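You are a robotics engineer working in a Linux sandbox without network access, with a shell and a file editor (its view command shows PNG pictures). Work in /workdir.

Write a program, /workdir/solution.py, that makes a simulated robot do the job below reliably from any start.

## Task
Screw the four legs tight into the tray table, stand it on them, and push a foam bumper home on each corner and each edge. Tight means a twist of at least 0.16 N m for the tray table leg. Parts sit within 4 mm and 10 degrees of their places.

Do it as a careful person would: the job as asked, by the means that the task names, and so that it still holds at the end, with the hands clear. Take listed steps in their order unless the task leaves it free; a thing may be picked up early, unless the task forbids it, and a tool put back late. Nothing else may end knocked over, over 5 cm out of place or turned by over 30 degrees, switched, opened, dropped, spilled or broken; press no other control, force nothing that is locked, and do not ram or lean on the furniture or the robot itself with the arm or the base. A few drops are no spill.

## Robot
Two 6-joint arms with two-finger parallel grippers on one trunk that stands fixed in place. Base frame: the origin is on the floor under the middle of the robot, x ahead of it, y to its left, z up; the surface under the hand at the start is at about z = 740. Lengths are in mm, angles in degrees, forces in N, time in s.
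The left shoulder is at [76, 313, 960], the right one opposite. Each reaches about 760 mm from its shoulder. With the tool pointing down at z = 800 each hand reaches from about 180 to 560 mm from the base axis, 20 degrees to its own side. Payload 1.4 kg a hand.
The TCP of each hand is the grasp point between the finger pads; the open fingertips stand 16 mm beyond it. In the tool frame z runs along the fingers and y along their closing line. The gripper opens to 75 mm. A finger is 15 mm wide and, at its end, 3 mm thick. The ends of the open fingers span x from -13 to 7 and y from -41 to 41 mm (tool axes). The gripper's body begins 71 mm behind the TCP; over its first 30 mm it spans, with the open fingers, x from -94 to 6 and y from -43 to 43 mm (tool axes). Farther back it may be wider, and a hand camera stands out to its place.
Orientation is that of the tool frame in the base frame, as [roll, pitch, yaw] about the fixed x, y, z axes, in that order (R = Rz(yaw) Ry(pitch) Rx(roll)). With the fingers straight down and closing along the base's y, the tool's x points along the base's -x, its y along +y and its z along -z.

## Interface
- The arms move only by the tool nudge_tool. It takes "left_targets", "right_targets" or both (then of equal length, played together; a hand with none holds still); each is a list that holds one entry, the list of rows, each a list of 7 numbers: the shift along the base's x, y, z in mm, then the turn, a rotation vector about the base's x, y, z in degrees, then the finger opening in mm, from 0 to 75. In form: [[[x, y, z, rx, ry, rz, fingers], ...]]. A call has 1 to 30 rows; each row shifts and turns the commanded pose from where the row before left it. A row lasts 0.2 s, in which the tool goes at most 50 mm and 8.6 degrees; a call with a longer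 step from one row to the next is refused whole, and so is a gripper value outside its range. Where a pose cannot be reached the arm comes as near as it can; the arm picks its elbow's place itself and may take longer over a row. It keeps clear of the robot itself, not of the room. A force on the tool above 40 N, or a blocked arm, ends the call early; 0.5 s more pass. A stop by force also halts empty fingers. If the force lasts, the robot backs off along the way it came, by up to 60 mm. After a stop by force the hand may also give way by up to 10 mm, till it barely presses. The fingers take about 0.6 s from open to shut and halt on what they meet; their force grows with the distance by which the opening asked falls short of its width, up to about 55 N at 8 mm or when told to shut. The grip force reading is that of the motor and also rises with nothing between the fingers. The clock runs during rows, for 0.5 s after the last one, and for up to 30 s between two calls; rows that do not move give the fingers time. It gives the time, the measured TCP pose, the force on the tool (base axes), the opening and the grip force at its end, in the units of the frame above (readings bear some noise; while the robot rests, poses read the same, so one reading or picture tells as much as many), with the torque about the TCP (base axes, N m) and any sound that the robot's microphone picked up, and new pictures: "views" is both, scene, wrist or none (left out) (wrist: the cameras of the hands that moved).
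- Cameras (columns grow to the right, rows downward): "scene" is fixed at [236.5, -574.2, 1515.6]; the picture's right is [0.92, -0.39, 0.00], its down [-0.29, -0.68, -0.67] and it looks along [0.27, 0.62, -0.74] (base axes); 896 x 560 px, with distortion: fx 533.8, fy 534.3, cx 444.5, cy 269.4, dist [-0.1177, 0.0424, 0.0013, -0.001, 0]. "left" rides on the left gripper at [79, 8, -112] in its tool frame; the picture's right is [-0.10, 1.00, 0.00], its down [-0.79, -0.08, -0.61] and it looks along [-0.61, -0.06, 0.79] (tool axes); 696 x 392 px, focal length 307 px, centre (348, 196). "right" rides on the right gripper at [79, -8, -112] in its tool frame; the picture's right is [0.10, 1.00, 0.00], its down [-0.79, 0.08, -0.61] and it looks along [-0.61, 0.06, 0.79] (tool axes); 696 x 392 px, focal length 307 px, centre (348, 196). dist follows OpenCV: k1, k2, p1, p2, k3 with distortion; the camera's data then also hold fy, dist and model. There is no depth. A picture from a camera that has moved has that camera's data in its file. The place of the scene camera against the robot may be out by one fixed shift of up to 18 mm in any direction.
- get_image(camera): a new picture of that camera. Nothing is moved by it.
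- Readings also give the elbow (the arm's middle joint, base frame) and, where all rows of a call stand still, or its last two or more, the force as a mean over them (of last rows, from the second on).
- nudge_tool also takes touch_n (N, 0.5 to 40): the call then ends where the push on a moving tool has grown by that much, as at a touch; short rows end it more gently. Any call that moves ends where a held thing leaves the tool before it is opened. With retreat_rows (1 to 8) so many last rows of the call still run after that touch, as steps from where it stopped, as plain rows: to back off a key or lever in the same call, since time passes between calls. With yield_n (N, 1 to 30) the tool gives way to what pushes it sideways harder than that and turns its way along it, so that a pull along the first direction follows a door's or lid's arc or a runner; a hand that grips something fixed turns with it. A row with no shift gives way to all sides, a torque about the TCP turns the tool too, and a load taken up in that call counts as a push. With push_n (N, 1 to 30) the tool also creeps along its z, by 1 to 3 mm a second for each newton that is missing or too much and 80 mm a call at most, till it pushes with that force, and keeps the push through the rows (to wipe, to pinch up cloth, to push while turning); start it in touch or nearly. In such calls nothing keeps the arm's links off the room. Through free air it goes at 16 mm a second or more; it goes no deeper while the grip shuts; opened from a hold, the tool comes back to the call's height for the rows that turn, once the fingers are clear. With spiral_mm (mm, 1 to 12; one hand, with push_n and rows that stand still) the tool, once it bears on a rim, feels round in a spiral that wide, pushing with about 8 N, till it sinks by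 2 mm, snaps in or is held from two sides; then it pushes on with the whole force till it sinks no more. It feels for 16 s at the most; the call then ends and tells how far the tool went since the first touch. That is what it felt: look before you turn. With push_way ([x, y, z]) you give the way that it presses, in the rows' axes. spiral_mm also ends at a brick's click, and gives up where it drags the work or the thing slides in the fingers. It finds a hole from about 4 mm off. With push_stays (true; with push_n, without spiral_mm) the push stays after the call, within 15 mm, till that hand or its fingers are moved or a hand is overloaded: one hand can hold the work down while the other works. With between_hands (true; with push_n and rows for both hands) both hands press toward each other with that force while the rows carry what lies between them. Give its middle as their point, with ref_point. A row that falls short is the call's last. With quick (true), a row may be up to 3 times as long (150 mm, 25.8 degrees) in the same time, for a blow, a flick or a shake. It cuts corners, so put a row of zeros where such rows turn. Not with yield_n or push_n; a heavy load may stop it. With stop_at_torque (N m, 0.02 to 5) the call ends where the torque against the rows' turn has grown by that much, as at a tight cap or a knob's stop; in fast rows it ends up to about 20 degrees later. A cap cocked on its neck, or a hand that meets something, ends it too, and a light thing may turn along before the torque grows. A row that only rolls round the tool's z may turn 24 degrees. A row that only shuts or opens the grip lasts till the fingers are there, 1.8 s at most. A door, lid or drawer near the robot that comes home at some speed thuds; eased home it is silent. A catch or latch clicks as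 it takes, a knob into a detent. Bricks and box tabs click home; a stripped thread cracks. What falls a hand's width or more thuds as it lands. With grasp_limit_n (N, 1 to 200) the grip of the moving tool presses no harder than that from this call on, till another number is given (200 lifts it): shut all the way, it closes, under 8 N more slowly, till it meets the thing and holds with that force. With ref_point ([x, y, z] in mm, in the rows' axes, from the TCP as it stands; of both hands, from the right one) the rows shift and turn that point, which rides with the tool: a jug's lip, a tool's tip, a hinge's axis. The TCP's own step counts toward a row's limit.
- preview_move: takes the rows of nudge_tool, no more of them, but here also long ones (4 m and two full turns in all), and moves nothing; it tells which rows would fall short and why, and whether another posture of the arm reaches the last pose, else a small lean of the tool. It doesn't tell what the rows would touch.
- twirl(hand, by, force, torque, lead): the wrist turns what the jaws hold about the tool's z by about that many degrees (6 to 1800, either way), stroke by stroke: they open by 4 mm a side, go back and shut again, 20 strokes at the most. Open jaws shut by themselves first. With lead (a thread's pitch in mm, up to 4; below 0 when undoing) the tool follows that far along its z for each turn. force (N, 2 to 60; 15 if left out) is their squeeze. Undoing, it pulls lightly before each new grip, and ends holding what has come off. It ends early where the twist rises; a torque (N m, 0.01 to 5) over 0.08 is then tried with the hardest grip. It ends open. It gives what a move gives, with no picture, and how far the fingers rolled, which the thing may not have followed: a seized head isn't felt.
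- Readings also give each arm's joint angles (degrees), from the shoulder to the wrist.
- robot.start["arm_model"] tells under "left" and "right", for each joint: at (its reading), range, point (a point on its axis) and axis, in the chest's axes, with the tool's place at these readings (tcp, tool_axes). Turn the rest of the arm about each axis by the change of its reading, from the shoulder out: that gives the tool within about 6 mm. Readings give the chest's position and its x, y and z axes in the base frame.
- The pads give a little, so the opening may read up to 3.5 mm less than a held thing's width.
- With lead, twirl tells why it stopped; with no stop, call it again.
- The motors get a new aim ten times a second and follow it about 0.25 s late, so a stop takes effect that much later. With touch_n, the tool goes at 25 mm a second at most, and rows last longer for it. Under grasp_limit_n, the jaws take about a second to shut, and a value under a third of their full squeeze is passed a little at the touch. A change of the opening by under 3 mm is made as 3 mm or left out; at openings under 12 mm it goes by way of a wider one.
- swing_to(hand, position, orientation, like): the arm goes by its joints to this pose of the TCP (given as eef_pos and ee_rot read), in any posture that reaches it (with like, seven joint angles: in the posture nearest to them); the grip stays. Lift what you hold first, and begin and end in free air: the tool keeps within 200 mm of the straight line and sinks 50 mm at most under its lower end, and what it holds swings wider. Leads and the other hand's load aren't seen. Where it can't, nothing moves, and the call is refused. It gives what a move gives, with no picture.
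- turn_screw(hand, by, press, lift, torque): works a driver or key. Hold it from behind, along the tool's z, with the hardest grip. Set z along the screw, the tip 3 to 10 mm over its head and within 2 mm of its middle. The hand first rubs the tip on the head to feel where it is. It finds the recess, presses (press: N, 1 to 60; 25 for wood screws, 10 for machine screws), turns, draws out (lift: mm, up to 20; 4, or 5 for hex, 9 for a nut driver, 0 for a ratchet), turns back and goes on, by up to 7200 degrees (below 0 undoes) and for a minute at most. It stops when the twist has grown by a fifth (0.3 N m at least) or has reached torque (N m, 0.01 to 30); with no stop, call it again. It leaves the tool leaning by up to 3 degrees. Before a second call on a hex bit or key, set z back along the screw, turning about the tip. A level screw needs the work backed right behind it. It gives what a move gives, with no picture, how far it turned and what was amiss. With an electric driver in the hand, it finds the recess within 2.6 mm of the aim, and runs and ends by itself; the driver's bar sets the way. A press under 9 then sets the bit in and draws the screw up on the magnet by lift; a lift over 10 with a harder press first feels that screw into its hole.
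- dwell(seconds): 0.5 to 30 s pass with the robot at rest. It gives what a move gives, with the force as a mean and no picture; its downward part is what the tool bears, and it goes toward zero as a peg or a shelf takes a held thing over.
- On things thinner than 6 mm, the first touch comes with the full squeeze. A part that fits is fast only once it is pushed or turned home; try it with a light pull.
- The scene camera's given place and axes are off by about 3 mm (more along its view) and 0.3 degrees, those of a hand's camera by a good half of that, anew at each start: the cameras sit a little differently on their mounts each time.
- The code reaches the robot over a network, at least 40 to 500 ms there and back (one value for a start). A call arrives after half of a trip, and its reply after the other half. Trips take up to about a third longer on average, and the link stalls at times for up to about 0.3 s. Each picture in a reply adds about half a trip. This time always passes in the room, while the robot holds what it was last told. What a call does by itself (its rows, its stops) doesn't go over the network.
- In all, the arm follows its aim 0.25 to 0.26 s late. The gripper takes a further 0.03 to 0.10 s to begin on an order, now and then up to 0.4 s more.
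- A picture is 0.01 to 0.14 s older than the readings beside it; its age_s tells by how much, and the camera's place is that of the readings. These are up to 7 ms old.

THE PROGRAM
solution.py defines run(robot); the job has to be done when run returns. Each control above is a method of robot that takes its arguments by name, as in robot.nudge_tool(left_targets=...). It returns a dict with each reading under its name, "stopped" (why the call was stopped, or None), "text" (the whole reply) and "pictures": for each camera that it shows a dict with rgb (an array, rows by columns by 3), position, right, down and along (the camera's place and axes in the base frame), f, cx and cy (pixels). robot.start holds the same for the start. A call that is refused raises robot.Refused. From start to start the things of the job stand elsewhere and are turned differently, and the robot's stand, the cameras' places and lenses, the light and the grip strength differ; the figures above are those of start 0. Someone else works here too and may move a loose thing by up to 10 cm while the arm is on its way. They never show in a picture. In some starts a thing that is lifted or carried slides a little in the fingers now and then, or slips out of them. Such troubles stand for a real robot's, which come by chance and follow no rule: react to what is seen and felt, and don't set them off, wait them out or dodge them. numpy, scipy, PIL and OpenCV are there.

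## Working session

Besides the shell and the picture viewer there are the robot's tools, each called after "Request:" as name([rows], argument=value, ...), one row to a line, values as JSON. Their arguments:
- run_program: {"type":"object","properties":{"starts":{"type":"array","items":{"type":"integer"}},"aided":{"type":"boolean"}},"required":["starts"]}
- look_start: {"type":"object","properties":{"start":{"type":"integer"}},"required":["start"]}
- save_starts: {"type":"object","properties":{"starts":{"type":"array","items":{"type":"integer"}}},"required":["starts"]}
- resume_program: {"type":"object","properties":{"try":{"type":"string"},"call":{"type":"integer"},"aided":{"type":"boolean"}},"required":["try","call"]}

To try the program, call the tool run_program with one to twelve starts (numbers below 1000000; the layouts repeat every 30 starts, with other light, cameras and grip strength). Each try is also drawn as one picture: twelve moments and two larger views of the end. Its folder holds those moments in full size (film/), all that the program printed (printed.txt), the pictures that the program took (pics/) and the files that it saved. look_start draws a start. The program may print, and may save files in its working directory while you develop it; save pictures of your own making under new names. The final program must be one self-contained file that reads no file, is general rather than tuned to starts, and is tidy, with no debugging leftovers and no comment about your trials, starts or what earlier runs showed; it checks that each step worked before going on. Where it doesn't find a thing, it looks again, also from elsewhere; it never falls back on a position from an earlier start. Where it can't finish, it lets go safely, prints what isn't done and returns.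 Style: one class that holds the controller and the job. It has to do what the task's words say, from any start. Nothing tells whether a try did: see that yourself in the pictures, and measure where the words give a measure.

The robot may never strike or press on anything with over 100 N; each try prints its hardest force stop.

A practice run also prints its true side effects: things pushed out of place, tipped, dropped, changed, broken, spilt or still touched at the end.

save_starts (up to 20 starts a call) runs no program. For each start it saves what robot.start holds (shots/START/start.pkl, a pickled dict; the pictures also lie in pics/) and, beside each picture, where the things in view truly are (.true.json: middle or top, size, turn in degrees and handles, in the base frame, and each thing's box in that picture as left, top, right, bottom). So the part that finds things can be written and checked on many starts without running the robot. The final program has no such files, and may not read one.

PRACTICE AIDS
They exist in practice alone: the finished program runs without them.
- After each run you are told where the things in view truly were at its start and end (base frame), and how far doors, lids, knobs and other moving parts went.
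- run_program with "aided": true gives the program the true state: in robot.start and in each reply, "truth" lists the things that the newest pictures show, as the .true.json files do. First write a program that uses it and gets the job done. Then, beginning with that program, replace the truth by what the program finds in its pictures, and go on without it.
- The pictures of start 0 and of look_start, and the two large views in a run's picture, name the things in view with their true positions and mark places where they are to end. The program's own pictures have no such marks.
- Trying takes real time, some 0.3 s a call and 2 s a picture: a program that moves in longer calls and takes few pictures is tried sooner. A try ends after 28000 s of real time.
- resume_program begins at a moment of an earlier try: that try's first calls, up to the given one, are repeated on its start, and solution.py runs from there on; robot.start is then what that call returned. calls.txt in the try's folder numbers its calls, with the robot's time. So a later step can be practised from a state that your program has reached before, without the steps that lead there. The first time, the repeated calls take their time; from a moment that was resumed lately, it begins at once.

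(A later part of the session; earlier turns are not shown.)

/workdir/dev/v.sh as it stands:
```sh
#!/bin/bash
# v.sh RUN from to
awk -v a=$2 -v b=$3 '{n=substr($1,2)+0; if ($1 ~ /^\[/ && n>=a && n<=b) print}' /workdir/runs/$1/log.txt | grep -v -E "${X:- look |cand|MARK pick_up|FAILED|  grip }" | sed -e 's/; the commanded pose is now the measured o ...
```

```bash
cd /workdir; cat /tmp/simall_out.txt; cat src/f_handling.py; sed -n 1,189p src/g_legs.py
```

```text
== 26 calls 494 pics 120 t 1226 cpu 50 | rake 0 drag 1 picks 22 | The table is assembled. 
== 27 calls 507 pics 121 t 1267 cpu 276 | rake 0 drag 1 picks 23 | The table is assembled. 
== 28 calls 472 pics 114 t 1201 cpu 278 | rake 0 drag 0 picks 21 | The table is assembled. 
== 29 calls 451 pics 111 t 1146 cpu 80 | rake 0 drag 0 picks 20 | The table is assembled. 

    def in_sight(self, hand, cameras, points, opening):
        """Which points the hand's camera has in its picture, beside the fingers, from each of these poses."""
        mask = gripper_mask(hand, opening, self.arms[hand].size)
        mask[:12] = mask[:, :20] = mask[:, -20:] = True
        return sample(mask.astype(np.uint8), project(self.arms[hand], cameras, points), smooth=False, border=1) == 0

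    def viewpoint(self, hand, points, ignore, away=170, facing=None, unlike=None):
        """Joint angles from which the hand's camera sees these points well, and their cost."""
        arm, middle, count = self.arms[hand], points.mean(0), 5000
        spots = middle + self.random.uniform((-260, -260, 30), (200, 260, 280), (count, 3))
        yaw, lean, side, roll = self.random.uniform((-25, -5, -30, -110), (25, 60, 30, 110), (count, 4)).T
        poses = shift(*spots.T) @ pointing_down(heading(spots - BASE[hand]) + yaw, lean, side) @ spin(2, roll)
        joints, costs = self.rate(hand, poses[:, None])
        joints, costs, cameras = (part[np.isfinite(costs)] for part in (joints[:, 0], costs, poses @ arm.lens))
        shown = self.in_sight(hand, cameras, points, arm.opening)
        eyes = cameras[:, :3, 3]
        costs = costs / 4 + np.abs(length(eyes - middle) - away) / 60 + np.abs(joints - arm.joints).max(1) / 60
        if facing is not None:
            costs += 8 * np.maximum(0.72 - unit(eyes - middle) @ facing, 0)
        if unlike is not None:
            costs += 8 * np.maximum(unit(eyes - middle) @ unit(unlike - middle) - 0.75, 0)
        best = np.argsort(costs - 12 * shown.mean(1))[:80]
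        if not len(best):
            return None, np.inf
        spheres = self.spheres_of([name for name in self.things if name not in ignore])
        sight = points - eyes[best, None]
        offsets = spheres[:, :3] - eyes[best, None]
        along = np.clip(unit(sight) @ np.swapaxes(offsets, 1, 2), 0, length(sight)[..., None] - 8)
        misses = length(offsets[:, None] - along[..., None] * unit(sight)[:, :, None]) - spheres[:, 3] + 3
        costs = costs[best] + 12 * (1 - (shown[best] & (misses.min(2) > 0)).mean(1))
        costs[self.arm_clearance(hand, joints[best], arm.opening, other=False) < 28] = np.inf
        return joints[best[np.argmin(costs)]], costs.min()

    def look_at(self, points, ignore, hands=HANDS, **wishes):
        """Looks at some points with whichever free hand sees them best."""
        options = {hand: self.viewpoint(hand, points, ignore, **wishes)
                   for hand in hands if not self.arms[hand].held}
        hand = min(options, key=lambda hand: options[hand][1])
        if not np.isfinite(options[hand][1]):
            raise RuntimeError("no place to look from")
        self.travel(hand, options[hand][0], hold=2)
        return self.look(hand)

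    def inspect(self, name, **wishes):
        """Looks at a thing; tells whether it is where it was believed to be."""
        points = carry(self.place(name), SHAPES[self.things[name].kind].probes[:14])
        return self.is_seen(name, self.look_at(points, [name] + self.riders(name), **wishes))

    def is_seen(self, name, support):
        return name in support and support[name].share > 0.62 and support[name].worst > 0.45

    def find(self, name):
        """Looks for a thing that isn't where it was: near its last place, then all over the desk."""
        last, views, board = self.place(name)[:3, 3], self.views[-1:], self.place("board")[:3, 3]
        last[2] = np.clip(last[2], BOARD_TOP, TABLE_HEIGHT)
        if name != "tray":
            self.lose(name)
        self.things[name].lost = True
        spots = [board + [x, y, 0] for x in (-80, 150) for y in (330, 0, -330)]
        if self.is_standing():
            spots[1] = self.place("tray")[:3, 3]
        for spot in [last, last] + sorted(spots, key=lambda spot: length(spot - last)):
            eye = self.camera(views[-1].hand)[:3, 3] if views else None
            self.look_at(spot + block((-110, 0, 110), (-110, 0, 110), [15]), [name] + self.riders(name),
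                         away=300, facing=Z, unlike=eye)
            views.append(self.views[-1])
            if name != "tray" and not self.is_known("tray"):
                raise RuntimeError("the tray is not where it was")
            if len(views) > 1 and self.search(name, views) and self.inspect(name):
                return
        if name != "tray":
            self.lose(name)
        self.things[name].lost = True
        raise RuntimeError(f"the {name} was not found")

    def check_slot(self, name):
        """Looks at an edge bumper from both sides, to tell its slot from its back."""
        across = unit(np.cross(self.place(name)[:3, 0], Z))
        self.things[name].is_clear = True
        for side in (1, -1):
            self.inspect(name, facing=unit(side * across + 0.8 * Z))
        if self.is_known(name):
            self.things[name].lost = True
            pose = slot_turned_right([self.unexplained(view) for view in self.views[-2:]], self.place(name),
                                     SHAPES[self.things[name].kind].solids[0].half[0])
            L("   slot", name, pose[:3, 1], self.place(name)[:3, 1])
            self.put(name, pose, (2, 2, 0.5, 1, 1, 1))
            self.absorb(self.views[-1])

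    def confirm(self, name, **wishes):
        """Makes sure of where a thing is."""
        if self.things[name].lost or not self.inspect(name, **wishes) and not self.inspect(name):
            self.find(name)

    # ---------------------------------------------------------------------------------- handling

    def resting_places(self, name, rests, room):
        """Poses in which a thing could be put down on the board or the tray, with room round it."""
        kind, board = SHAPES[self.things[name].kind], self.place("board")
        spots = carry(board, self.random.uniform((-150, -395, 50), (150, 395, 50), (12000 // (len(rests) + 5), 3)))
        spots[:, 2] = self.ground(spots)
        poses = (shift(*spots.T)[:, None] @ rests).reshape(-1, 4, 4)
        spheres = placed_spheres(poses, kind.spheres[::2])
        rim = (spheres[:, :, None, :3] + 22 * block((-1, 1), (-1, 1), [0])).reshape(len(poses), -1, 3)
        is_level = np.abs(self.ground(rim * [1, 1, 0] + 999 * Z) - spots[:, 2:].repeat(len(rests), 0)) < 1
        studs = np.c_[carry(self.place("tray"), STUDS), np.full(4, 8)]
        gaps = np.minimum(self.clearance(spheres, [name, "tray"], floor=False), between(spheres, studs))
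        return poses[is_level.all(1) & (gaps > room) & (poses[:, 0, 3] > 230)]

    def off_the_ground(self, name, grasps, opening):
        """How far each grasp has to be drawn back for the hand to stay off the ground."""
        poses = self.place(name) @ grasps
        spheres = placed_spheres(poses, hand_spheres(opening))
        ground = np.maximum(self.ground(spheres[..., :3]), self.floor(spheres))
        lowest = (spheres[..., 2] - spheres[..., 3] - ground).min(-1)
        return np.maximum(2.6 - lowest, 0) / np.maximum(-poses[:, 2, 2], 0.05)

    def plan_move(self, name, hands, grasps, costs, opening, targets, target_costs):
        """The best hand, grasp and target for moving a thing, or None."""
        best, least = None, np.inf
        for hand in hands if len(targets) else ():
            variety = self.random.uniform(0, 8, len(grasps))
            picks = self.feasible(hand, (self.place(name) @ grasps)[:, None] @ WITHDRAWING, costs + variety,
                                  opening, [name], margin=1.5, enough=250) - variety
            fine = np.flatnonzero(np.isfinite(picks))
            if not len(fine):
                continue
            grasp, target = self.random.choice(fine, 30000), self.random.integers(len(targets), size=30000)
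            poses = targets[target] @ grasps[grasp]
            poses = np.concatenate([poses[:, None] @ WITHDRAWING, shift(0, 0, 30) @ poses[:, None]], 1)
            totals = self.feasible(hand, poses, picks[grasp] + target_costs[target], opening, [name], 1.5)
            i = np.argmin(totals)
            if totals[i] < least:
                least = totals[i]
                best = SimpleNamespace(hand=hand, grasp=grasps[grasp[i]], target=targets[target[i]], cost=least)
        return best

    def reach(self, hand, name, grasp, opening, back=WITHDRAWING[1]):
        """Brings the open fingers round a thing; the grasp is given in the thing's frame."""
        self.arms[hand].opening = opening
        before = self.place(name) @ grasp
        self.travel(hand, self.joints_for(hand, before @ back), hold=2)
        support = self.look(hand)
        if name in support and support[name].share < 0.45 and self.things[name].seat is None:
            self.things[name].lost = True
        if not self.is_known(name) or not self.is_known("tray"):
            raise RuntimeError(f"the {name} or the tray is not where it was")
        pose = self.place(name) @ grasp
        miss = difference(pose, before)
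        if length(miss[:3]) > 9 or length(miss[3:]) > 10:
            raise RuntimeError(f"the {name} has moved")
        self.glide(hand, straight(pose @ back, pose, 4), 0.5)

    def clasp(self, hand, name, width, squeeze=200):
        """Shuts the fingers on a thing that is this wide."""
        give = 18 if name in BUMPERS else 5
        if not -give < self.grip(hand, 0, grasp_limit_n=squeeze) - width < 3:
            self.release(hand, width + 20)
            self.loosen(name, (6, 6, 1, 2, 2, 6))
            raise RuntimeError(f"the {hand} hand missed the {name}")
        self.arms[hand].held = name

    def pick_up(self, hand, name, grasp, opening, width, squeeze=200):
        """Grips a thing and lifts it."""
        self.reach(hand, name, grasp, opening)
        self.clasp(hand, name, width, squeeze)
        self.things[name].origin = self.place(name)
        self.attach(name, hand)
        self.loosen(name, (0.7, 3, 0.7, 4, 1, 4), self.place(hand))
        self.constrain(name, hand, self.place(hand), difference(np.eye(4), self.things[name].pose @ grasp),
                       [np.inf, 0.3, np.inf, 0.3, np.inf, 0.3])
        self.glide(hand, shift(0, 0, 35) @ self.place(hand), 0.5)

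    def holding(self, hand, pose):
        """The pose of the tool that gives the thing in it this pose."""
        return pose @ inverse(self.things[self.arms[hand].held].pose)

    def check_hold(self, hand):
        """Looks at what the hand holds, which may have slid in the fingers."""
        name = self.arms[hand].held
        self.loosen(name, (0.5, 0.1, 0.5, 0.1, 0.7, 0.1), self.place(hand))
        self.look(hand)
        if self.arms[hand].width < 3:
            raise RuntimeError(f"the {name} slipped out of the fingers")
        if not self.is_known("tray"):
            raise RuntimeError("the tray is not where it was")

    def set_down(self, hand, target, opening):
        """Puts down what the hand holds."""
        name = self.arms[hand].held
        self.travel(hand, self.joints_for(hand, self.holding(hand, shift(0, 0, 25) @ target)), hold=2)
        if name in LEGS:
            self.check_hold(hand)
        self.glide(hand, self.holding(hand, shift(0, 0, np.array([12, 5, 0, -2.5])) @ target), 0.3)
        self.attach(name, None)
        self.loosen(name, (1.5, 1.5, 2, 3, 3, 3))
        self.release(hand, opening)
        if abs(target[2, 2]) > 0.99:
            self.stands_upright(name)
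        else:
            self.touches_ground(name)

    def back_off(self, hand):
        """Draws the hand away along whichever way leaves it the most room."""
        pose = self.place(hand)
        ways = unit(np.vstack([-pose[:3, 2], block((0, -1, 1), (0, -1, 1), [1]), -X]))
        poses = np.swapaxes(shift(*np.multiply.outer(ways, [10, 25, 45]).transpose(1, 2, 0)), 0, 1) @ pose
        joints = self.joints_for(hand, poses)
        gaps = self.way_clearance(hand, joints.reshape(-1, 6)).reshape(len(ways), -1)
        merits = np.minimum(gaps, 15).sum(1) + 2 * np.minimum(slack(joints), 0).sum(1) - 3 * ways @ pose[:3, 2]
        self.glide(hand, poses[np.argmax(merits)], 0.4, 0)

    def release(self, hand, opening, back=WITHDRAWING[1]):
        """Opens the fingers and draws them back."""
        self.arms[hand].held = None
        self.glide(hand, self.place(hand) @ back, 0.7, hold=0, fingers=(opening, None))

    # -------------------------------------------------------------------------------------- legs

    def leg_grasps(self, name):
        """Grasps across a leg from all sides but below, in its frame, with their costs."""
        turns = spin(2, self.random.uniform(0, 360, 8000)) @ spin(1, self.random.uniform(0, 360, 8000))
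        poses = self.place(name) @ turns
        turns = turns[(poses[:, 2, 2] < -0.3) & (np.abs(poses[:, 2, 1]) < 0.7)].repeat(8, 0)
        along = self.random.uniform(-52, 52, len(turns))
        grasps = shift(0, 0, along) @ turns
        depth = self.off_the_ground(name, grasps, GRASP_OPENING)
        behind = (LEG_HALF + along * np.sign(turns[:, 2, 2])) * np.abs(turns[:, 2, 2]) - depth
        costs = depth / 8 + 4 * (self.place(name) @ turns)[:, 2, 1] ** 2 + (along / 52) ** 4
        keep = (depth < 12) & (behind < 50)
        return (grasps @ shift(0, 0, -depth))[keep], costs[keep]

    def top_grasp(self, hand, name):
        """The best grasp from above on the foot of a standing leg, or None."""
        grasps = shift(0, 0, LEG_HALF - TOP_GRIP) @ pointing_down(np.arange(0, 360, 7.5))
        costs = self.feasible(hand, (self.place(name) @ grasps)[:, None] @ WITHDRAWING, 0, LEG_OPENING, [name])
        return grasps[np.argmin(costs)] if np.isfinite(costs.min()) else None

    def stand_up(self, name, hand):
        """Stands a leg on its bored end near this hand, or lays it so that this can be done next."""
        grasps, costs = self.leg_grasps(name)
        turns = spin(2, np.arange(0, 360, 15))
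        moves = self.moves[name] = self.moves[name] + 1
        spots = self.resting_places(name, shift(0, 0, [LEG_HALF]), 28 if moves < 3 else 18)
        distance = length((spots[:, :3, 3] - BASE[hand])[:, :2])
        spots, distance = (part[(distance > 260) & (distance < 480)] for part in (spots, distance))
        plan = self.plan_move(name, HANDS, grasps, costs + 3 * grasps[:, 2, 2] + 3, GRASP_OPENING,
                              (spots[:, None] @ turns).reshape(-1, 4, 4),
                              np.repeat(np.maximum(distance - 430, 0) / 30, len(turns)))
        if plan is None or plan.cost > 6 + 3 * moves:
            lying = self.resting_places(name, turns @ shift(0, 0, 15) @ spin(1, 90.9), 14)
            outward = (lying[:, :3, 3] - BASE["left"]) * [1, 1, 0]
            wishes = 3 * (1 + (unit(outward) * lying[:, :3, 2]).sum(1)) + np.abs(length(outward) - 430) / 60
            rolled = (lying[:, None] @ turns).reshape(-1, 4, 4)
            laying = self.plan_move(name, HANDS, grasps, costs, GRASP_OPENING, rolled, wishes.repeat(len(turns)))
            if plan is None or laying and laying.cost + 1 + 3 * moves < plan.cost:
                plan = laying
        if plan is None:
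            return False
        self.pick_up(plan.hand, name, plan.grasp, GRASP_OPENING, 30)
        self.set_down(plan.hand, plan.target, GRASP_OPENING)
        return True

    def rake(self, name):
        """Rolls a leg that lies out of reach toward the robot, under the flat of a finger.

        The fingertip must not slide off the leg's near side, which would squirt it away.  So where
        the board's edge may stop the leg, the stroke is no longer than the finger's overhang.
        """
        leg, room, plans = self.place(name), self.clearance(self.spheres_of([name]), [name], floor=False), []
        turn, lean, roll, overhang, along = grid(np.arange(-40, 41, 10), (50, 55, 60), (-90, 90),
                                                 (15, 25, 35, 45, 55, 65), (-20, 0, 20))
        for hand in HANDS:
            away = unit(np.cross(leg[:3, 2], Z))
            away *= np.sign(away @ (leg[:3, 3] - BASE[hand]))
            tips = leg[:3, 3] + np.outer(along, leg[:3, 2]) + np.outer(overhang, away) + 40 * Z
            poses = shift(*tips.T) @ pointing_down(heading(away) + turn, lean) @ spin(2, roll) @ shift(0, 0, -16)
            for _ in range(6):
                poses = shift(0, 0, -gap_to_kind("leg", inverse(leg) @ poses, 0)) @ poses
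            ends = placed_spheres(shift(*-np.outer(overhang, away).T) @ leg, SHAPES["leg"].spheres)
            is_level = self.floor(ends).max(1) <= self.ground(leg[None, :3, 3])
            rolled = np.where(is_level, overhang, overhang / 2 - 4)
            stroke = np.outer(2 * rolled, 0.09 * Z - away)
            ways = np.stack([shift(*share * stroke.T) @ shift(0, 0, up) @ poses for share, up in
                             ((0, 30), (0, 10), (0, 0), (0, 0), (0.5, 0), (1, 0), (1.1, 25))], 1)
            ends = placed_spheres(shift(*-np.outer(rolled, away).T) @ leg, SHAPES["leg"].spheres)
            costs = (turn / 25) ** 2 + np.abs(along) / 20 - rolled / 5
            costs[self.clearance(ends, [name], floor=False) < min(8, room)] = np.inf
            costs = self.feasible(hand, ways, costs, 0, [name])
            plans.append((costs.min(), hand, ways[np.argmin(costs)], rolled[np.argmin(costs)] * away))
        cost, hand, way, rolled = min(plans, key=lambda plan: plan[0])
        if not np.isfinite(cost):
            return False
        self.arms[hand].opening = 0.0
        self.travel(hand, self.joints_for(hand, way[0]), hold=2)
        self.look(hand)
        self.exert({hand: (way[1:], np.outer([0, 0, 1, 1, 1, 0], -2 * Z))}, 0.25, least=np.array([1, 1, 3, 1, 1, 3]))
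        self.things[name].pose = shift(*-rolled) @ leg
        self.loosen(name, (12, 5, 3, 0, 0, 5))
        return True

    def stud(self, index):
        return carry(self.place("tray"), STUDS)[index]

    def over_stud(self, hand, index, height, rolls):
        """Tool poses that point down at a stud from this height, at these rolls about it."""
        stud = self.stud(index)
        return shift(*stud + height * Z) @ pointing_down(heading(stud - BASE[hand]) + rolls)

    def bore(self, name, index):
        """Where the bored end of a leg is, as seen from the foot of a stud."""
        return (self.place(name) @ shift(0, 0, -LEG_HALF))[:3, 3] - self.stud(index)

    def set_on_stud(self, hand, name, index):
        """Takes a standing leg by its foot and taps it down on a stud till it slips over."""
        def lowered_to(height):
            poses = self.holding(hand, shift(*self.stud(index)) @ shift(0, 0, LEG_HALF + np.asarray(height)))
            turn = heading(self.stud(index) - BASE[hand]) + 70 - heading(-poses[..., :3, 0])
            return shift(*self.stud(index)) @ spin(2, turn) @ shift(*-self.stud(index)) @ poses

        self.pick_up(hand, name, self.top_grasp(hand, name), LEG_OPENING, 29)
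        self.travel(hand, self.joints_for(hand, lowered_to(34)), hold=2)
        rings = [(0, 4), (1.4, 6), (2.7, 10)]
        for rings in (rings[:2], rings):
            self.check_hold(hand)
            correction, way = np.zeros(3), lowered_to([36, 36, 27, 18, 8.5])
            for spot in (radius * spin(2, 360 * i / count)[:3, 0] for radius, count in rings for i in range(count)):
                path = self.joints_for(hand, shift(*spot + correction) @ way)
                path[:, 4:], path[:2, 0] = self.arms[hand].aim[4:], path[:2, 0] + [-1.2, -0.6]
                self.drive({hand: path}, 0.22, 1, {hand: 0})
                miss = self.bore(name, index)
                if miss[2] < 12.5:
                    self.glide(hand, shift(0, 0, 1 - miss[2]) @ self.place(hand), 0.2, 1)
                    if self.bore(name, index)[2] < 10:
                        self.seat(name, index, shift(*STUDS[index] + (LEG_HALF + 5) * Z))
                        self.things[name].turned = 0
                        return
                correction[:2] += 0.8 * np.clip(spot - miss, -6, 6)[:2]
            self.glide(hand, lowered_to(28), 0.3)
        raise RuntimeError(f"the {name} didn't find its stud")

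    def seat(self, name, index, pose, spread=(0.3, 0.3, 1.5, 0.3, 0.3, 0.3)):
        """From now on a part has this pose on the tray."""
        self.put(name, self.place("tray") @ pose, np.zeros(6))
        thing = self.things[name]
        thing.pose, thing.parent, thing.seat = pose, "tray", index
        self.loosen(name, spread)

    def twist_felt(self, hand):
        return self.reply[hand + "_ft_torque"][2]

    def screw_in(self, hand, name):
        """Turns a leg down its stud, the last of it in small steps, till it bears well over the twist asked."""
        leg = self.things[name]

        def turning(first, last, height=-1.5):
            return self.over_stud(hand, leg.seat, 2 * LEG_HALF - TOP_GRIP + 2 + height,
                                  np.linspace(first, last, int(abs(last - first) / 8) + 2)[1:])

        rolls = np.arange(110, -111, -5.0)
        rolls = rolls[slack(self.joints_for(hand, self.over_stud(hand, leg.seat, 110, rolls))) > 2]
        if len(rolls) < 18:
            raise RuntimeError(f"the {name} is out of reach")
        self.park(OTHER[hand])
        roll = wrapped(heading(-self.place(hand)[:3, 0]) - heading(self.stud(leg.seat) - BASE[hand]))
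        self.clasp(hand, name, 29, 28)
        twist = 0
        for step in range(90):
            if roll - rolls[-1] < 12:
                self.glide(hand, turning(roll, rolls[0], 1), 2.2, 1, fingers=(LEG_OPENING, 0))
                roll = rolls[0]
                if abs(self.arms[hand].width - 28) > 4:
                    self.things[name].lost = leg.turned < 300
                    raise RuntimeError(f"the {hand} hand lost the {name}")
            turn = min(max(THREAD - 35 - leg.turned, 5 if twist > 0.12 else 11), roll - rolls[-1])
            leg = self.things[name]
            leg.turned, roll = leg.turned + turn, roll - turn
            self.exert({hand: (turning(roll + turn, roll), np.zeros(3))}, 2 if turn > 12 else 0.7)
            twist = self.twist_felt(hand)
            if twist > 0.33 and turn < 12:
                self.seat(name, leg.seat, shift(*STUDS[leg.seat] + (LEG_HALF + 0.3) * Z))
                self.done.add(name)
                break
            if twist > 0.2 and turn >= 12:
                leg.turned = max(leg.turned, THREAD)
        self.release(hand, LEG_OPENING)
        self.loosen("tray", (3, 3, 0, 0, 0, 1.5))

    def reachable_studs(self, motion=np.eye(4)):
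        """For each stud its nearer hand, and how far beyond that hand's reach it lies."""
        studs = carry(motion @ self.place("tray"), STUDS)
        distances = np.array([length((studs - BASE[hand])[..., :2]) for hand in HANDS])
        return distances.argmin(0), np.maximum(distances.min(0) - 462, 0)

    def next_leg_step(self):
        """Does whatever brings the legs nearer to being tight on their studs."""
        nearer, beyond = self.reachable_studs()
        for name in LEGS:
            index = self.things[name].seat
            if index is not None and name not in self.done:
                hand = HANDS[nearer[index]]
                self.reach(hand, name, self.top_grasp(hand, name), LEG_OPENING)
                return self.screw_in(hand, name)
        taken = [self.things[name].seat for name in LEGS]
        loose = [name for name in LEGS if self.things[name].seat is None and self.is_known(name)]
        studs = sorted((index for index in range(4) if index not in taken and beyond[index] == 0),
```

```bash
cd /workdir; cat src/i_bumpers.py; sed -n 110,184p src/c_clearance.py
```

```text
    # ----------------------------------------------------------------------------------- bumpers

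    def upright(self, name):
        """The half turn, if one is needed, that gives a bumper's frame an upward z axis."""
        return np.eye(4) if self.place(name)[2, 2] > 0 else FLIPPED[self.things[name].kind]

    def seat_frame(self, kind, index):
        return self.place("tray") @ SEATS[kind][index]

    def free_seats(self, kind):
        taken = [thing.seat for thing in self.things.values() if thing.kind == kind]
        return [index for index in range(len(SEATS[kind])) if index not in taken]

    def wrist_load(self, hand, poses, forces):
        """The readings at these poses, and the commands that exert these forces there."""
        joints = self.joints_for(hand, poses)
        frames = chain(hand, joints)
        return joints, joints + torques(frames, frames[..., 6, :3, 3], forces) / STIFFNESS

    def seat_costs(self, hand, kind, index, ignore):
        """For each grasp on a bumper, how awkward it is to bring it onto the rim at this place."""
        entries = ENTRIES[kind]
        ways = self.seat_frame(kind, index) @ entries.poses[:, [0, 1, -2, -1]] @ entries.grasp[:, None]
        ways = np.concatenate([ways, ways[:, -1:] @ WITHDRAWING[1]], 1)
        return self.feasible(hand, ways, entries.cost, 34, ignore, 0.3, 200)

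    def pick_costs(self, hand, name, costs=0):
        """Adds to the cost of each grasp that of picking the bumper up with it."""
        grasps = self.place(name) @ self.upright(name) @ ENTRIES[self.things[name].kind].grasp
        return self.feasible(hand, grasps[:, None] @ WITHDRAWING, costs, FOAM_OPENING, [name], 1.5, 200)

    def plan_hold(self, hand, name, way, push, watched):
        """Where the other hand best presses on the table against a push at the end of a way, or None."""
        other, table, count = OTHER[hand], self.place("tray"), 4000
        spots = carry(table, self.random.uniform((-120, -75, -6), (120, 75, -6), (count, 3)))
        yaw, lean, side, roll = self.random.uniform((-10, -25, -35, -110), (10, 50, 35, 110), (count, 4)).T
        poses = (shift(*spots.T) @ pointing_down(heading(spots - BASE[other]) + yaw, lean, side)
                 @ spin(2, roll) @ shift(-2, 0, -16))
        if self.arms[other].held:
            poses[0], spots[0] = self.place(other), carry(self.place(other), np.array([[2, 0, 16]]))[0]
        force, borne = -HOLD_DOWN * Z - COUNTER * push * [1, 1, 0], TABLE_WEIGHT + HOLD_DOWN - push[2]
        spots, pushed = spots - table[:3, 3], way[-1, :3, 3] - table[:3, 3]
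        centre = (HOLD_DOWN * spots - push[2] * pushed + (1 - COUNTER) * push * (TABLE_HEIGHT - BOARD_TOP)) / borne
        room = (STUDS[0, :2] - np.abs(centre @ table[:3, :2])).min(1)
        turning = (np.cross(pushed - centre, push) + np.cross(spots - centre, force))[:, 2]
        joints, commands = self.wrist_load(other, poses, force)
        costs = ((turning / borne / 25) ** 2 + 20 / np.maximum(room, 1)
                 + (length((commands - joints)[:, 3:]) / 14) ** 2)
        costs -= 3 * self.in_sight(other, poses @ self.arms[other].lens, watched, 0).mean(1)
        costs[(room < 5) | (slack(commands) < 0) | (poses[:, 2, 2] > -0.7) | (gap_to_self(other, commands) < 0)] = np.inf
        costs[0] -= 2.5 * bool(self.arms[other].held)
        costs = self.feasible(other, poses[:, None] @ WITHDRAWING, costs, 0, ["tray", name], enough=300)
        best = np.argsort(costs)[:min(300, np.isfinite(costs).sum())]
        if not len(best):
            return None
        own, pushing = self.wrist_load(hand, way, push)
        gaps = between(self.spheres_at(other, joints[best], 0)[:, SPARSE],
                       self.spheres_at(hand, own, 34)[:, SPARSE].reshape(-1, 4))
        for bearing, share, first in ((0.4, 0, 0), (0.4, 0.35, 0), (0.8, 0.7, -1), (1.1, 1.2, -1)):
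            gaps = np.minimum(gaps, between(
                arm_spheres(chain(other, (joints + bearing * (commands - joints))[best]), 0)[:, SPARSE],
                arm_spheres(chain(hand, (own + share * (pushing - own))[first:]), 34)[:, SPARSE].reshape(-1, 4)))
        costs = np.where(gaps > ARM_GAP, costs[best] + 100 / np.maximum(gaps, 1), np.inf)
        return inverse(table) @ poses[best[np.argmin(costs)]] if np.isfinite(costs.min()) else None

    def plan_fitting(self, names, index):
        """The bumper, hand, entry and hold on the table with which this place is best filled, or None.

        An entry that leaves no room for the push or the hold makes those that are like it less attractive.
        """
        kind, options = self.things[names[0]].kind, []
        entries = ENTRIES[kind]
        for hand in HANDS:
            at_seat = self.seat_costs(hand, kind, index, names)
            options += [(name, hand, self.pick_costs(hand, name, at_seat)) for name in names if at_seat.min() < np.inf]
        for _ in range(14 * bool(options)):
            name, hand, costs = min(options, key=lambda option: option[2].min())
            i = np.argmin(costs)
            if not np.isfinite(costs[i]):
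                break
            entry = SimpleNamespace(**{key: values[i] for key, values in vars(entries).items()})
            way = self.seat_frame(kind, index) @ entry.poses[[0, 1, -1]] @ entry.grasp
            push = self.plan_push(name, index, entry.poses[-1], hands=[hand], earlier=way)
            if push:
                return SimpleNamespace(name=name, index=index, hand=hand, entry=entry, hold=push.hold, cost=costs[i])
            unlikeness = length(difference(entries.poses[:, -1] @ entries.grasp, entry.poses[-1] @ entry.grasp))
            for costs in (option[2] for option in options if option[1] == hand):
                costs += np.where(unlikeness < 1, np.inf, 2 * np.exp(-(unlikeness / 30) ** 2))
        return None

    def plan_push(self, name, index, lying, endwise=False, hands=HANDS, earlier=np.zeros((0, 4, 4))):
        """The hand, its pose on a bumper that lies like this from its place, and the hold; or None."""
        kind, options = self.things[name].kind, []
        seat, line = self.seat_frame(kind, index), push_line(kind, lying, endwise)
        touches, overhangs, costs = TOUCHES[kind]
        touches, slants = line.face @ touches, np.tan(np.maximum(overhangs - 12, 0) * RAD)
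        pushes = line.share * PUSHES[1] * ((seat @ line.goal)[:3, :3] @ line.inward - np.outer(slants, Z))
        ways = seat @ np.array([lying @ shift(*up * Z - 8 * line.inward) for up in (35, 0)] + [line.goal]) @ touches[:, None]
        for hand in hands:
            joints, commands = self.wrist_load(hand, ways[:, -1], pushes)
            totals = costs + (length(commands - joints) / 25) ** 2 + np.maximum(-slack(commands), 0) / 2
            totals[(slack(commands) < -8) | (gap_to_self(hand, commands) < 0)] = np.inf
            totals = self.feasible(hand, ways, totals, PUSH_OPENING[kind], [name]) + 2 * bool(self.arms[hand].held)
            options += [(totals[i], hand, i) for i in np.argsort(totals)[:4] if np.isfinite(totals[i])]
        samples = SHAPES[kind].samples[::20, 0]
        on_rim = samples[np.argsort(-carry(lying, samples) @ INWARD[kind] - 0.3 * length(samples))[:12]]
        for cost, hand, i in sorted(options):
            hold = self.plan_hold(hand, name, np.concatenate([earlier, ways[i]]), pushes[i], carry(seat @ lying, on_rim))
            if hold is not None:
                return SimpleNamespace(hand=hand, touch=touches[i], slant=slants[i], hold=hold, cost=cost, line=line)
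        return None

    def places_on_top(self, name):
        """Poses in which a bumper could lie upright on the standing table."""
        table, kind = self.place("tray") @ spin(0, 180), SHAPES[self.things[name].kind]
        x, y, yaw = self.random.uniform((-130, -80, 0), (130, 80, 360), (3000, 3)).T
        poses = shift(x, y, TRAY_HALF[2] + FOAM_HALF) @ spin(2, yaw)
        spheres = placed_spheres(poses, kind.spheres)
        poses = table @ poses[(np.abs(spheres[..., :2]) < TRAY_HALF[:2] - FOAM_LIP - 22).all((1, 2))][:300]
        others = [other for other in BUMPERS if other != name and self.things[other].seat is None]
        return poses if not len(poses) else poses[self.gap_from(others, placed_spheres(poses, kind.spheres)) > 25]

    def plan_passing(self, name, index):
        """How to lay a bumper on the table top so that it can be taken to this place from there, or None."""
        kind, poses, upright = self.things[name].kind, self.places_on_top(name), self.upright(name)
        grasps, wishes = ENTRIES[kind].grasp, np.full(len(poses), np.inf)
        for hand in HANDS if len(poses) else ():
            at_seat = self.seat_costs(hand, kind, index, [name])
            best = np.argsort(at_seat)[:min(12, np.isfinite(at_seat).sum())]
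            if len(best):
                picks = (poses[:, None] @ grasps[best]).reshape(-1, 1, 4, 4) @ WITHDRAWING
                totals = self.rate(hand, picks)[1].reshape(len(poses), -1) + at_seat[best]
                wishes = np.minimum(wishes, np.sort(totals)[:, :3].mean(1))
        fine = np.isfinite(wishes)
        return self.plan_move(name, HANDS, upright @ grasps, ENTRIES[kind].cost, FOAM_OPENING,
                              poses[fine] @ upright, 2 * wishes[fine])

    def hold_table(self, hand, pose):
        """Presses the shut fingers on the table top."""
        arm = self.arms[hand]
        if arm.held and length(difference(self.place("tray") @ pose, self.place(hand))) > 4:
            self.release(hand, 0)
        poses = self.place("tray") @ pose @ shift(0, 0, np.array([-40, -25, -12, -4, 0, 0]))
        if not arm.held:
            arm.opening = 0.0
            self.travel(hand, self.joints_for(hand, poses[0]), 0, ARM_GAP + 10)
            self.exert({hand: (poses[1:], np.outer([0, 0, 0, 0, -STEADYING], Z))}, 0.5, may_stop=True,
                       least=np.array([1, 1, 1, 1, 2]))
            arm.held = "tray"
            self.loosen("tray", (1, 1, 0, 0, 0, 0.4))
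        elif not arm.load.any():
            self.exert({hand: (self.place(hand)[None], -STEADYING * Z)}, 0.5, may_stop=True)
        if abs(tip_height(self.place(hand), 0) - self.place("tray")[2, 3] - TRAY_HALF[2]) > 9:
            raise RuntimeError(f"the {hand} hand didn't come down on the table")

    def lying(self, name, index):
        """A bumper's upright pose in the frame of one of its places."""
        return inverse(self.seat_frame(self.things[name].kind, index)) @ self.place(name) @ self.upright(name)

    def watch_bumper(self, hand, index):
        """Looks at the bumper in the hand from both hands; tells how it lies from its place."""
        name = self.arms[hand].held
        self.loosen(name, (1, 0.5, 1, 1, 1.5, 1), self.place(hand))
        self.loosen("tray", (1.5, 1.5, 0, 0, 0, 0.6))
        for view in self.pictures(hand, OTHER[hand]):
            self.absorb(view)
        if self.arms[hand].width < 3:
            raise RuntimeError(f"the {name} slipped out of the fingers")
        L("   off", difference(self.lying(name, index), np.eye(4)), self.true_lying(name, index), self.arms[hand].width)
        return self.lying(name, index)

    def fit_bumper(self, plan):
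        """Picks a bumper up and works its slot onto the rim, far enough for it to stay there."""
        name, index, hand, entry = plan.name, plan.index, plan.hand, plan.entry
        kind, upright, inward = self.things[name].kind, self.upright(name), unit(entry.forces[3] * [1, 1, 0])

        def way():
            return self.holding(hand, self.seat_frame(kind, index) @ entry.poses @ upright)

        def hover():
            """Close to the rim, foam that the fingers have squashed springs back and can be gripped hard."""
            toward = self.seat_frame(kind, index)[:3, :3] @ INWARD[kind] - 0.4 * Z
            for share in (1, 1.4, 1.8):
                dip = share * (self.arms[hand].width < 26) * (3 if name in CORNERS else 11)
                self.glide(hand, shift(*np.outer(toward, [0, dip, dip, 0])) @ way()[1], 0.35, least=2.5)
                if self.arms[hand].width > 26:
                    self.grip(hand, 0, grasp_limit_n=45)
                    return self.watch_bumper(hand, index)
                self.watch_bumper(hand, index)

        def enter(steps, effort):
            """Goes through these steps of the entry; tells by how much the slot falls short."""
            seat, tools = self.seat_frame(kind, index), way()[steps]
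            forces = effort * entry.forces[steps] @ seat[:3, :3].T
            levers = carry(seat @ entry.poses[steps], entry.lip[None])[:, 0] - tools[:, :3, 3]
            self.exert({hand: (tools, forces, np.cross(levers, forces) / 1000)}, 0.25, 2, least=4)
            self.show("entered", hand)
            miss = carry(np.array([entry.poses[-1], self.watch_bumper(hand, index)]), entry.lip[None])[:, 0]
            L("   miss", miss[1] - miss[0])
            return (miss[0] - miss[1]) @ inward if abs(miss[0, 2] - miss[1, 2]) < 9 else np.inf

        self.pick_up(hand, name, upright @ entry.grasp, FOAM_OPENING, FOAM_WIDTH, 12)
        self.travel(hand, self.joints_for(hand, way()[0]))
        self.hold_table(OTHER[hand], plan.hold)
        self.watch_bumper(hand, index)
        for _ in range(3):
            hover()
            self.mark("entry")
            short = enter(slice(1, None), 1)
            if 5 < short < 13:
                short = enter([5 if name in CORNERS else 6], 1.8)
            if short < 10:
                self.lay_on_rim(name, index, self.lying(name, index))
                self.relax(hand)
                return self.release(hand, 36)
            self.glide(hand, shift(*-22 * self.seat_frame(kind, index)[:3, :3] @ inward) @ self.place(hand))
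        self.things[name].is_clear = name in CORNERS
        raise RuntimeError(f"the {name} didn't go onto the rim")

    def lay_on_rim(self, name, index, lying):
        """Takes a bumper to lie level on the rim, shifted and turned like this from its place."""
        self.seat(name, index, SEATS[self.things[name].kind][index] @ shift(*lying[:2, 3], 0)
                  @ spin(2, heading(lying[:3, 0])) @ self.upright(name), (3, 3, 0.3, 0.7, 0.7, 3 if name in CORNERS else 1.5))

    def watch_rim(self, hand, name, guesses):
        """Looks at a bumper on the rim, trying several guesses of how it lies; tells whether one held."""
        index, view, before, results = self.things[name].seat, self.pictures(hand)[0], self.snapshot(), []

        def attempt(lying):
            self.restore(before)
            self.lay_on_rim(name, index, lying)
            support = self.absorb(view)
            merit = sum(found.pixels * (2 * found.share - 1) for part, found in support.items()
                        if part in self.table_parts())
            results.append((self.is_seen(name, support), merit, self.snapshot()))
            return name in support and support[name].share > 0.88 and support[name].worst > 0.7

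        def best():
            is_seen, _, state = max(results, key=lambda result: result[:2])
            self.restore(state)
            return is_seen

        any(attempt(lying) for lying in guesses)
        if best() and name in EDGES:
            for lying in shift(np.array([-8, 8]), 0, 0) @ self.lying(name, index):
                attempt(lying)
        best()
        L("   rim", [(int(r[0]), round(r[1])) for r in results], difference(self.lying(name, index), np.eye(4)), self.true_lying(name, index))
        return best()

    def push_home(self, name):
        """Pushes on a bumper that is on the rim, while the other hand bears against it, till it snaps home.

        The push first goes the way that the bumper has still to slide, then straight onto the rim.
        """
        thing, upright, endwise = self.things[name], self.upright(name), self.pushes[name] % 2 == 1
        kind, index = thing.kind, thing.seat
        plan = self.plan_push(name, index, self.lying(name, index), endwise)
        if plan is None:
            raise RuntimeError(f"the {name} can't be pushed from anywhere")
        hand, other, line = plan.hand, OTHER[plan.hand], plan.line

        def behind(back, up=0):
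            return self.place(name) @ upright @ shift(*up * Z - back * line.inward) @ plan.touch

        if self.arms[hand].held:
            self.release(hand, 0)
        self.hold_table(other, plan.hold)
        self.arms[hand].opening = PUSH_OPENING[kind]
        self.travel(hand, self.joints_for(hand, behind(8, 35)), hold=2)
        if not self.watch_rim(hand, name, [self.lying(name, index) @ spin(2, turn) for turn in (0, -6, 6)]):
            self.find_on_rim(hand, name)
            self.travel(hand, self.joints_for(hand, behind(8, 35)))
        self.glide(hand, behind(8))
        self.settle(hand, behind(8), (4, 4, 2.5, 3, 3, 3), 1)
        seat, lying, snaps = self.seat_frame(kind, index), self.lying(name, index), self.snaps
        sliding = push_line(kind, lying, endwise).sliding if name in CORNERS else line.sliding
        ways = np.array([sliding] * 4 + [line.goal[:3, :3] @ line.inward] * 4) @ seat[:3, :3].T - plan.slant * Z
        shares = line.share * np.array([0, 0.15, 0.8, 0.8, 1, 1, 0, 0])[:, None]
        pushes = PUSHES[min(self.firmness[name], len(PUSHES) - 1)] * shares * ways
        bearing = -COUNTER * pushes * [1, 1, 0] - (STEADYING + shares * (HOLD_DOWN - STEADYING)) * Z
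        self.pushes[name] += 1
        self.exert({hand: (np.array([behind(2), behind(0)] + [seat @ line.goal @ plan.touch] * 6), pushes),
                    other: (np.array([self.place(other)] * 8), bearing)},
                   0.7, at_once=True, may_stop=True, least=np.array([1, 2, 7, 2, 3, 2, 5, 1]))
        self.show(f"pushed {pushes[[2, 4]].ravel()}", hand)
        felt = (inverse(seat) @ self.place(hand) @ inverse(plan.touch))[:3, 3]
        self.loosen("tray", (3, 3, 0, 0, 0, 1.2))
        self.glide(hand, shift(*25 * Z - 10 * ways[-1] * [1, 1, 0]) @ self.place(hand), 0.7, 2)
        if self.snaps > snaps:
            self.seat(name, index, SEATS[kind][index] @ shift(*INWARD[kind]) @ upright, np.full(6, 0.25))
            self.done.add(name)
            self.look(hand)
            self.firmness.update({like: min(self.firmness[name], 2) for like in BUMPERS
                                  if self.things[like].kind == kind})
        else:
            guesses = sorted([*bumper_stops(kind), lying, line.goal],
                             key=lambda stop: length((stop[:3, 3] - felt) * (INWARD[kind] > 0)))
            if not self.watch_rim(hand, name, guesses):
                self.find_on_rim(hand, name)
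            self.firmness[name] += self.is_home(name)
            if self.firmness[name] > len(PUSHES):
                self.done.add(name)
        if name in self.done:
            self.release(other, 0)

    def find_on_rim(self, hand, name):
        """Takes a better look at a bumper that should be on the rim of a table that may have slid."""
        kind, index = self.things[name].kind, self.things[name].seat
        lying = self.lying(name, index)
        for away in (200, 280):
            self.loosen("tray", (5, 5, 0, 0, 0, 2))
            self.look_at(carry(self.place(name), SHAPES[kind].probes[:14]), [name, "tray"], [hand], away=away,
                         facing=Z, unlike=self.camera(hand)[:3, 3])
            if not self.is_known("tray"):
                raise RuntimeError("the table has slid away")
            if self.watch_rim(hand, name, [lying, *bumper_stops(kind)]):
                return
        self.put(name, self.place(name), np.ones(6))
        self.things[name].lost = True
        raise RuntimeError(f"the {name} has come off the rim")

    def is_home(self, name):
        """Whether both ends of each of a bumper's slots lie down on the rim."""
        kind, lying = self.things[name].kind, self.lying(name, self.things[name].seat)
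        ends = block((-1, 1), [0], [0]) * SHAPES[kind].solids[0].half[0]
        return ((carry(lying, ends) - ends)[:, INWARD[kind] > 0]).min() > -2.2

    def next_bumper_step(self):
        """Fits the next bumper, corners first and far places first, or lays it where it can be taken from."""
        for name in BUMPERS:
            if self.things[name].seat is not None and name not in self.done:
                return self.push_home(name)
        for kind in SEATS:
            names = [name for name in BUMPERS if self.things[name].kind == kind]
            loose = [name for name in names if self.things[name].seat is None and self.is_known(name)]
            places = sorted(self.free_seats(kind), key=lambda index: -self.seat_frame(kind, index)[0, 3]) if loose else []
            for index in places:
                plan = self.plan_fitting(loose, index)
                if plan:
                    return self.fit_bumper(plan)
            for index in places:
                for name in loose:
                    plan = self.plan_passing(name, index)
                    if plan:
                        self.pick_up(plan.hand, name, plan.grasp, FOAM_OPENING, FOAM_WIDTH, 10)
                        return self.set_down(plan.hand, plan.target, FOAM_OPENING)
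        raise RuntimeError("no bumper can be brought to its place")
    else:
        mirror, lip = np.diag([-1, 1, 1, 1]), shift(half, FOAM_LIP, TRAY_HALF[2])
        yaw = np.arcsin(26 / (half - along - 14)) / RAD
        steps = [(0, 36, 40, 9, 0, 0, 0, 0), (0, 33, 5, 9, 0, 0, 0, 0), (-2, 25, 8, 9, 1, 0, 0, 0),
                 (-1, 17, 8, 9, 1, 0, 1, 0), (0, 16, -2, 9, 1, 0, 1.5, 3), (0, 11, -1, 3, 1, 0, 2.5, 2.5),
                 (1, 2, 0, 0, 1, 0, 3.5, 0.5), (4, 2, 0, 0, 1, 6, 2.5, 0)]
    steps = np.array(steps, float)
    aside, out, up, tilt, askew = steps.T[:5]
    turns = np.outer(yaw, askew)
    ways = (shift(aside - FOAM_WIDTH * np.sin(turns * RAD), -out, up) @ lip @ spin(2, turns) @ spin(0, -tilt)
            @ inverse(lip))
    forces = steps[:, 5:] * [1, 1, -1]
    entries = [SimpleNamespace(poses=flip @ ways[i] @ flip, forces=forces @ flip[:3, :3], lip=(flip @ lip)[:3, 3],
                               grasp=flip @ grasps[i] @ np.diag([1, np.linalg.det(flip), 1, 1]),
                               cost=(lean[i] / 50) ** 2 + (not is_corner) * (half - along[i]) / 100)
               for flip in (np.eye(4), mirror) for i in np.flatnonzero(gap_to_kind(kind, grasps, 38) > 0)]
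    return SimpleNamespace(**{key: np.array([vars(entry)[key] for entry in entries]) for key in vars(entries[0])})


def bumper_touches(kind):
    """Poses in which the fingers' edges touch an upright bumper's back, how they overhang it, and their costs."""
    opening = PUSH_OPENING[kind]
    turn, lean, side, roll = grid([0] if opening else (-25, 0, 25), np.arange(-37.5, 46, 7.5),
                                  np.arange(-24, 25, 8), (0, 180))
    overhang = np.where(roll, 0, FINGER_TAPER) - lean
    poses = pointing_down(heading(INWARD[kind]) + turn, lean, side) @ spin(2, roll)
    tips = np.interp(overhang, (-35, -15), (-5, -10 if opening else -22)) - opening / 2 * np.abs(poses[:, 2, 1])
    poses = shift(0, 0, tips - tip_height(poses, opening)) @ shift(*-70 * INWARD[kind]) @ poses
    for _ in range(12):
        poses = shift(*np.outer(INWARD[kind], gap_to_kind(kind, poses, opening))) @ poses
    costs = (np.maximum(overhang, -10 - overhang).clip(0) / 20) ** 2 + (side / (16 if opening else 30)) ** 2 + (turn / 35) ** 2
    keep = (overhang < 40) & (length(poses[:, :2, 3]) < 32)
    return poses[keep], overhang[keep], costs[keep]


def push_line(kind, lying, endwise):
    """How to push a bumper that lies like this from its place: on which face, which ways, and to where.

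    An edge bumper that lies askew is pushed where its lips meet the rim.  If its free end has then
    not cleared the corner bumper, it is pushed endwise.
    """
    inward, half, tip = INWARD[kind], SHAPES[kind].solids[0].half[0], np.sign(lying[1, 0])
    line = SimpleNamespace(face=np.eye(4), inward=inward, goal=np.eye(4), share=1,
                           sliding=unit(inward - np.minimum(lying[:3, 3], 0) * (inward > 0)))
    if kind != "corner bumper" and abs(lying[1, 0]) > 0.04:
        if endwise:
            return SimpleNamespace(face=shift(tip * (FOAM_BACK - half), -4, 0) @ spin(2, -90 * tip), inward=tip * X,
                                   goal=lying @ shift(5 * tip, 0, 0), share=0.65, sliding=tip * lying[:3, 0])
        line.face = shift(np.clip((-15 - lying[1, 3]) / lying[1, 0], -half / 3, half / 3), 0, 0)
        line.sliding = unit(inward + 0.5 * tip * X)
    return line


def bumper_stops(kind):
    """Poses, from its place, in which a bumper comes to a stop on the rim."""
    if kind == "corner bumper":
        angle = np.array([-20, -10, 0, 10, 20])
        out = 49 * np.sin(angle * RAD)
        ramp = out * np.tan(angle * RAD)
        return shift(np.where(angle < 0, out, ramp), np.where(angle < 0, ramp, -out), 0) @ spin(2, angle)
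    first, last = -np.transpose([(0, 0), (0, 9), (9, 0), (0, 20), (20, 0), (9, 9), (0, 32), (32, 0)])
    return shift(0, (first + last) / 2, 0) @ spin(2, (last - first) / (2 * SHAPES[kind].solids[0].half[0] * RAD))


ENTRIES = {kind: bumper_grasps(kind) for kind in SEATS}
TOUCHES = {kind: bumper_touches(kind) for kind in SEATS}
PUSHES, STEADYING, HOLD_DOWN, COUNTER = (18.0, 23.0, 27.0, 31.0), 11.0, 26.0, 0.5
PATIENCE = 22
WITHDRAWING = shift(0, 0, np.array([0, -45]))
MIRROR = {"left": np.ones(6), "right": np.array([-1, 1, 1, 1, -1, -1.0])}
PARKED = np.array([35, -15, 100, 80, 0, 0.0])
SURVEY = np.array([[-30, 0, 90, 80, 0, 0], [-25, 27, 62, 80, -40, 100], [30, 15, 90, 80, 20, 60],
                   [15, 15, 90, 80, 40, -60], [-15, 30, 75, 80, -40, -100.0]])
```

```bash
cd /workdir; cat dev/w.sh; grep -n "MISHAP" runs/056_start7/log.txt | head -3; W=190 dev/v.sh 056_start7 225 262
```

```text
#!/bin/bash
# w.sh RUN from to : only plans and troubles
awk -v a=$2 -v b=$3 '{n=substr($1,2)+0; if ($1 ~ /^\[/ && n>=a && n<=b) print}' /workdir/runs/$1/log.txt | grep -E "${G:-MISHAP|STOPPED|fitting.*left|fitting.*right|pushing.*hold|SOUND|MARK (find|rake|tip|shift|set_down|end)}" | sed -e 's/ (the readings are from after the stop)//; s/a move was stopped: //; s/array//; s/  */ /g; s/ bumper//; s/ at \[[^]]*\] \[[^]]*\]//' | cut -c1-${W:-140}
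211:[206 628] MISHAP the leg 1 or the tray is not where it was ['next_step', 'next_leg_step', 'stand_up', 'pick_up', 'reach']
227:[218 658] MISHAP the leg 1 or the tray is not where it was ['next_step', 'next_leg_step', 'stand_up', 'pick_up', 'reach']
248:[232 695] MISHAP the leg 1 or the tray is not where it was ['next_step', 'next_leg_step', 'stand_up', 'pick_up', 'reach']
[226 677] search leg 1 True [329.3 -23.7 773.5] [-0.9 -0.5 -0. ] -60.0
[230 685] MARK stand_up leg 1 left
[230 685] plan leg 1 left 6.3 slant 63 at [1.9 8.4 7.7] to [451.2 307. 811. ] [0. 0. 1.]
[232 695] MISHAP the leg 1 or the tray is not where it was ['next_step', 'next_leg_step', 'stand_up', 'pick_up', 'reach']
[232 695] MARK let_go 
[235 699] MARK find leg 1
[237 704] search leg 1 True [328.2 -21.5 775.2] [-0.9 -0.5 0. ] -62.0
[241 713] MARK stand_up leg 1 left
[241 713] plan leg 1 left 5.8 slant 63 at [-0.5 5.7 -2. ] to [470.7 336. 811. ] [0. 0. 1.]
[243 722] MISHAP the leg 1 or the tray is not where it was ['next_step', 'next_leg_step', 'stand_up', 'pick_up', 'reach']
[243 722] MARK let_go 
[246 727] MARK find leg 1
[249 736] search leg 1 True [329.9 -24.8 775. ] [-0.9 -0.5 0. ] -60.0
[253 744] MARK stand_up leg 1 left
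[253 744] plan leg 1 left 6.3 slant 63 at [0.7 5.6 1.8] to [465.2 164. 811. ] [0. 0. 1.]
[256 758] MISHAP the leg 1 or the tray is not where it was ['next_step', 'next_leg_step', 'stand_up', 'pick_up', 'reach']
[256 758] MARK let_go 
[259 762] MARK find leg 1
[261 767] search leg 1 True [329.3 -22.9 773.8] [-0.9 -0.5 -0. ] -60.0
```

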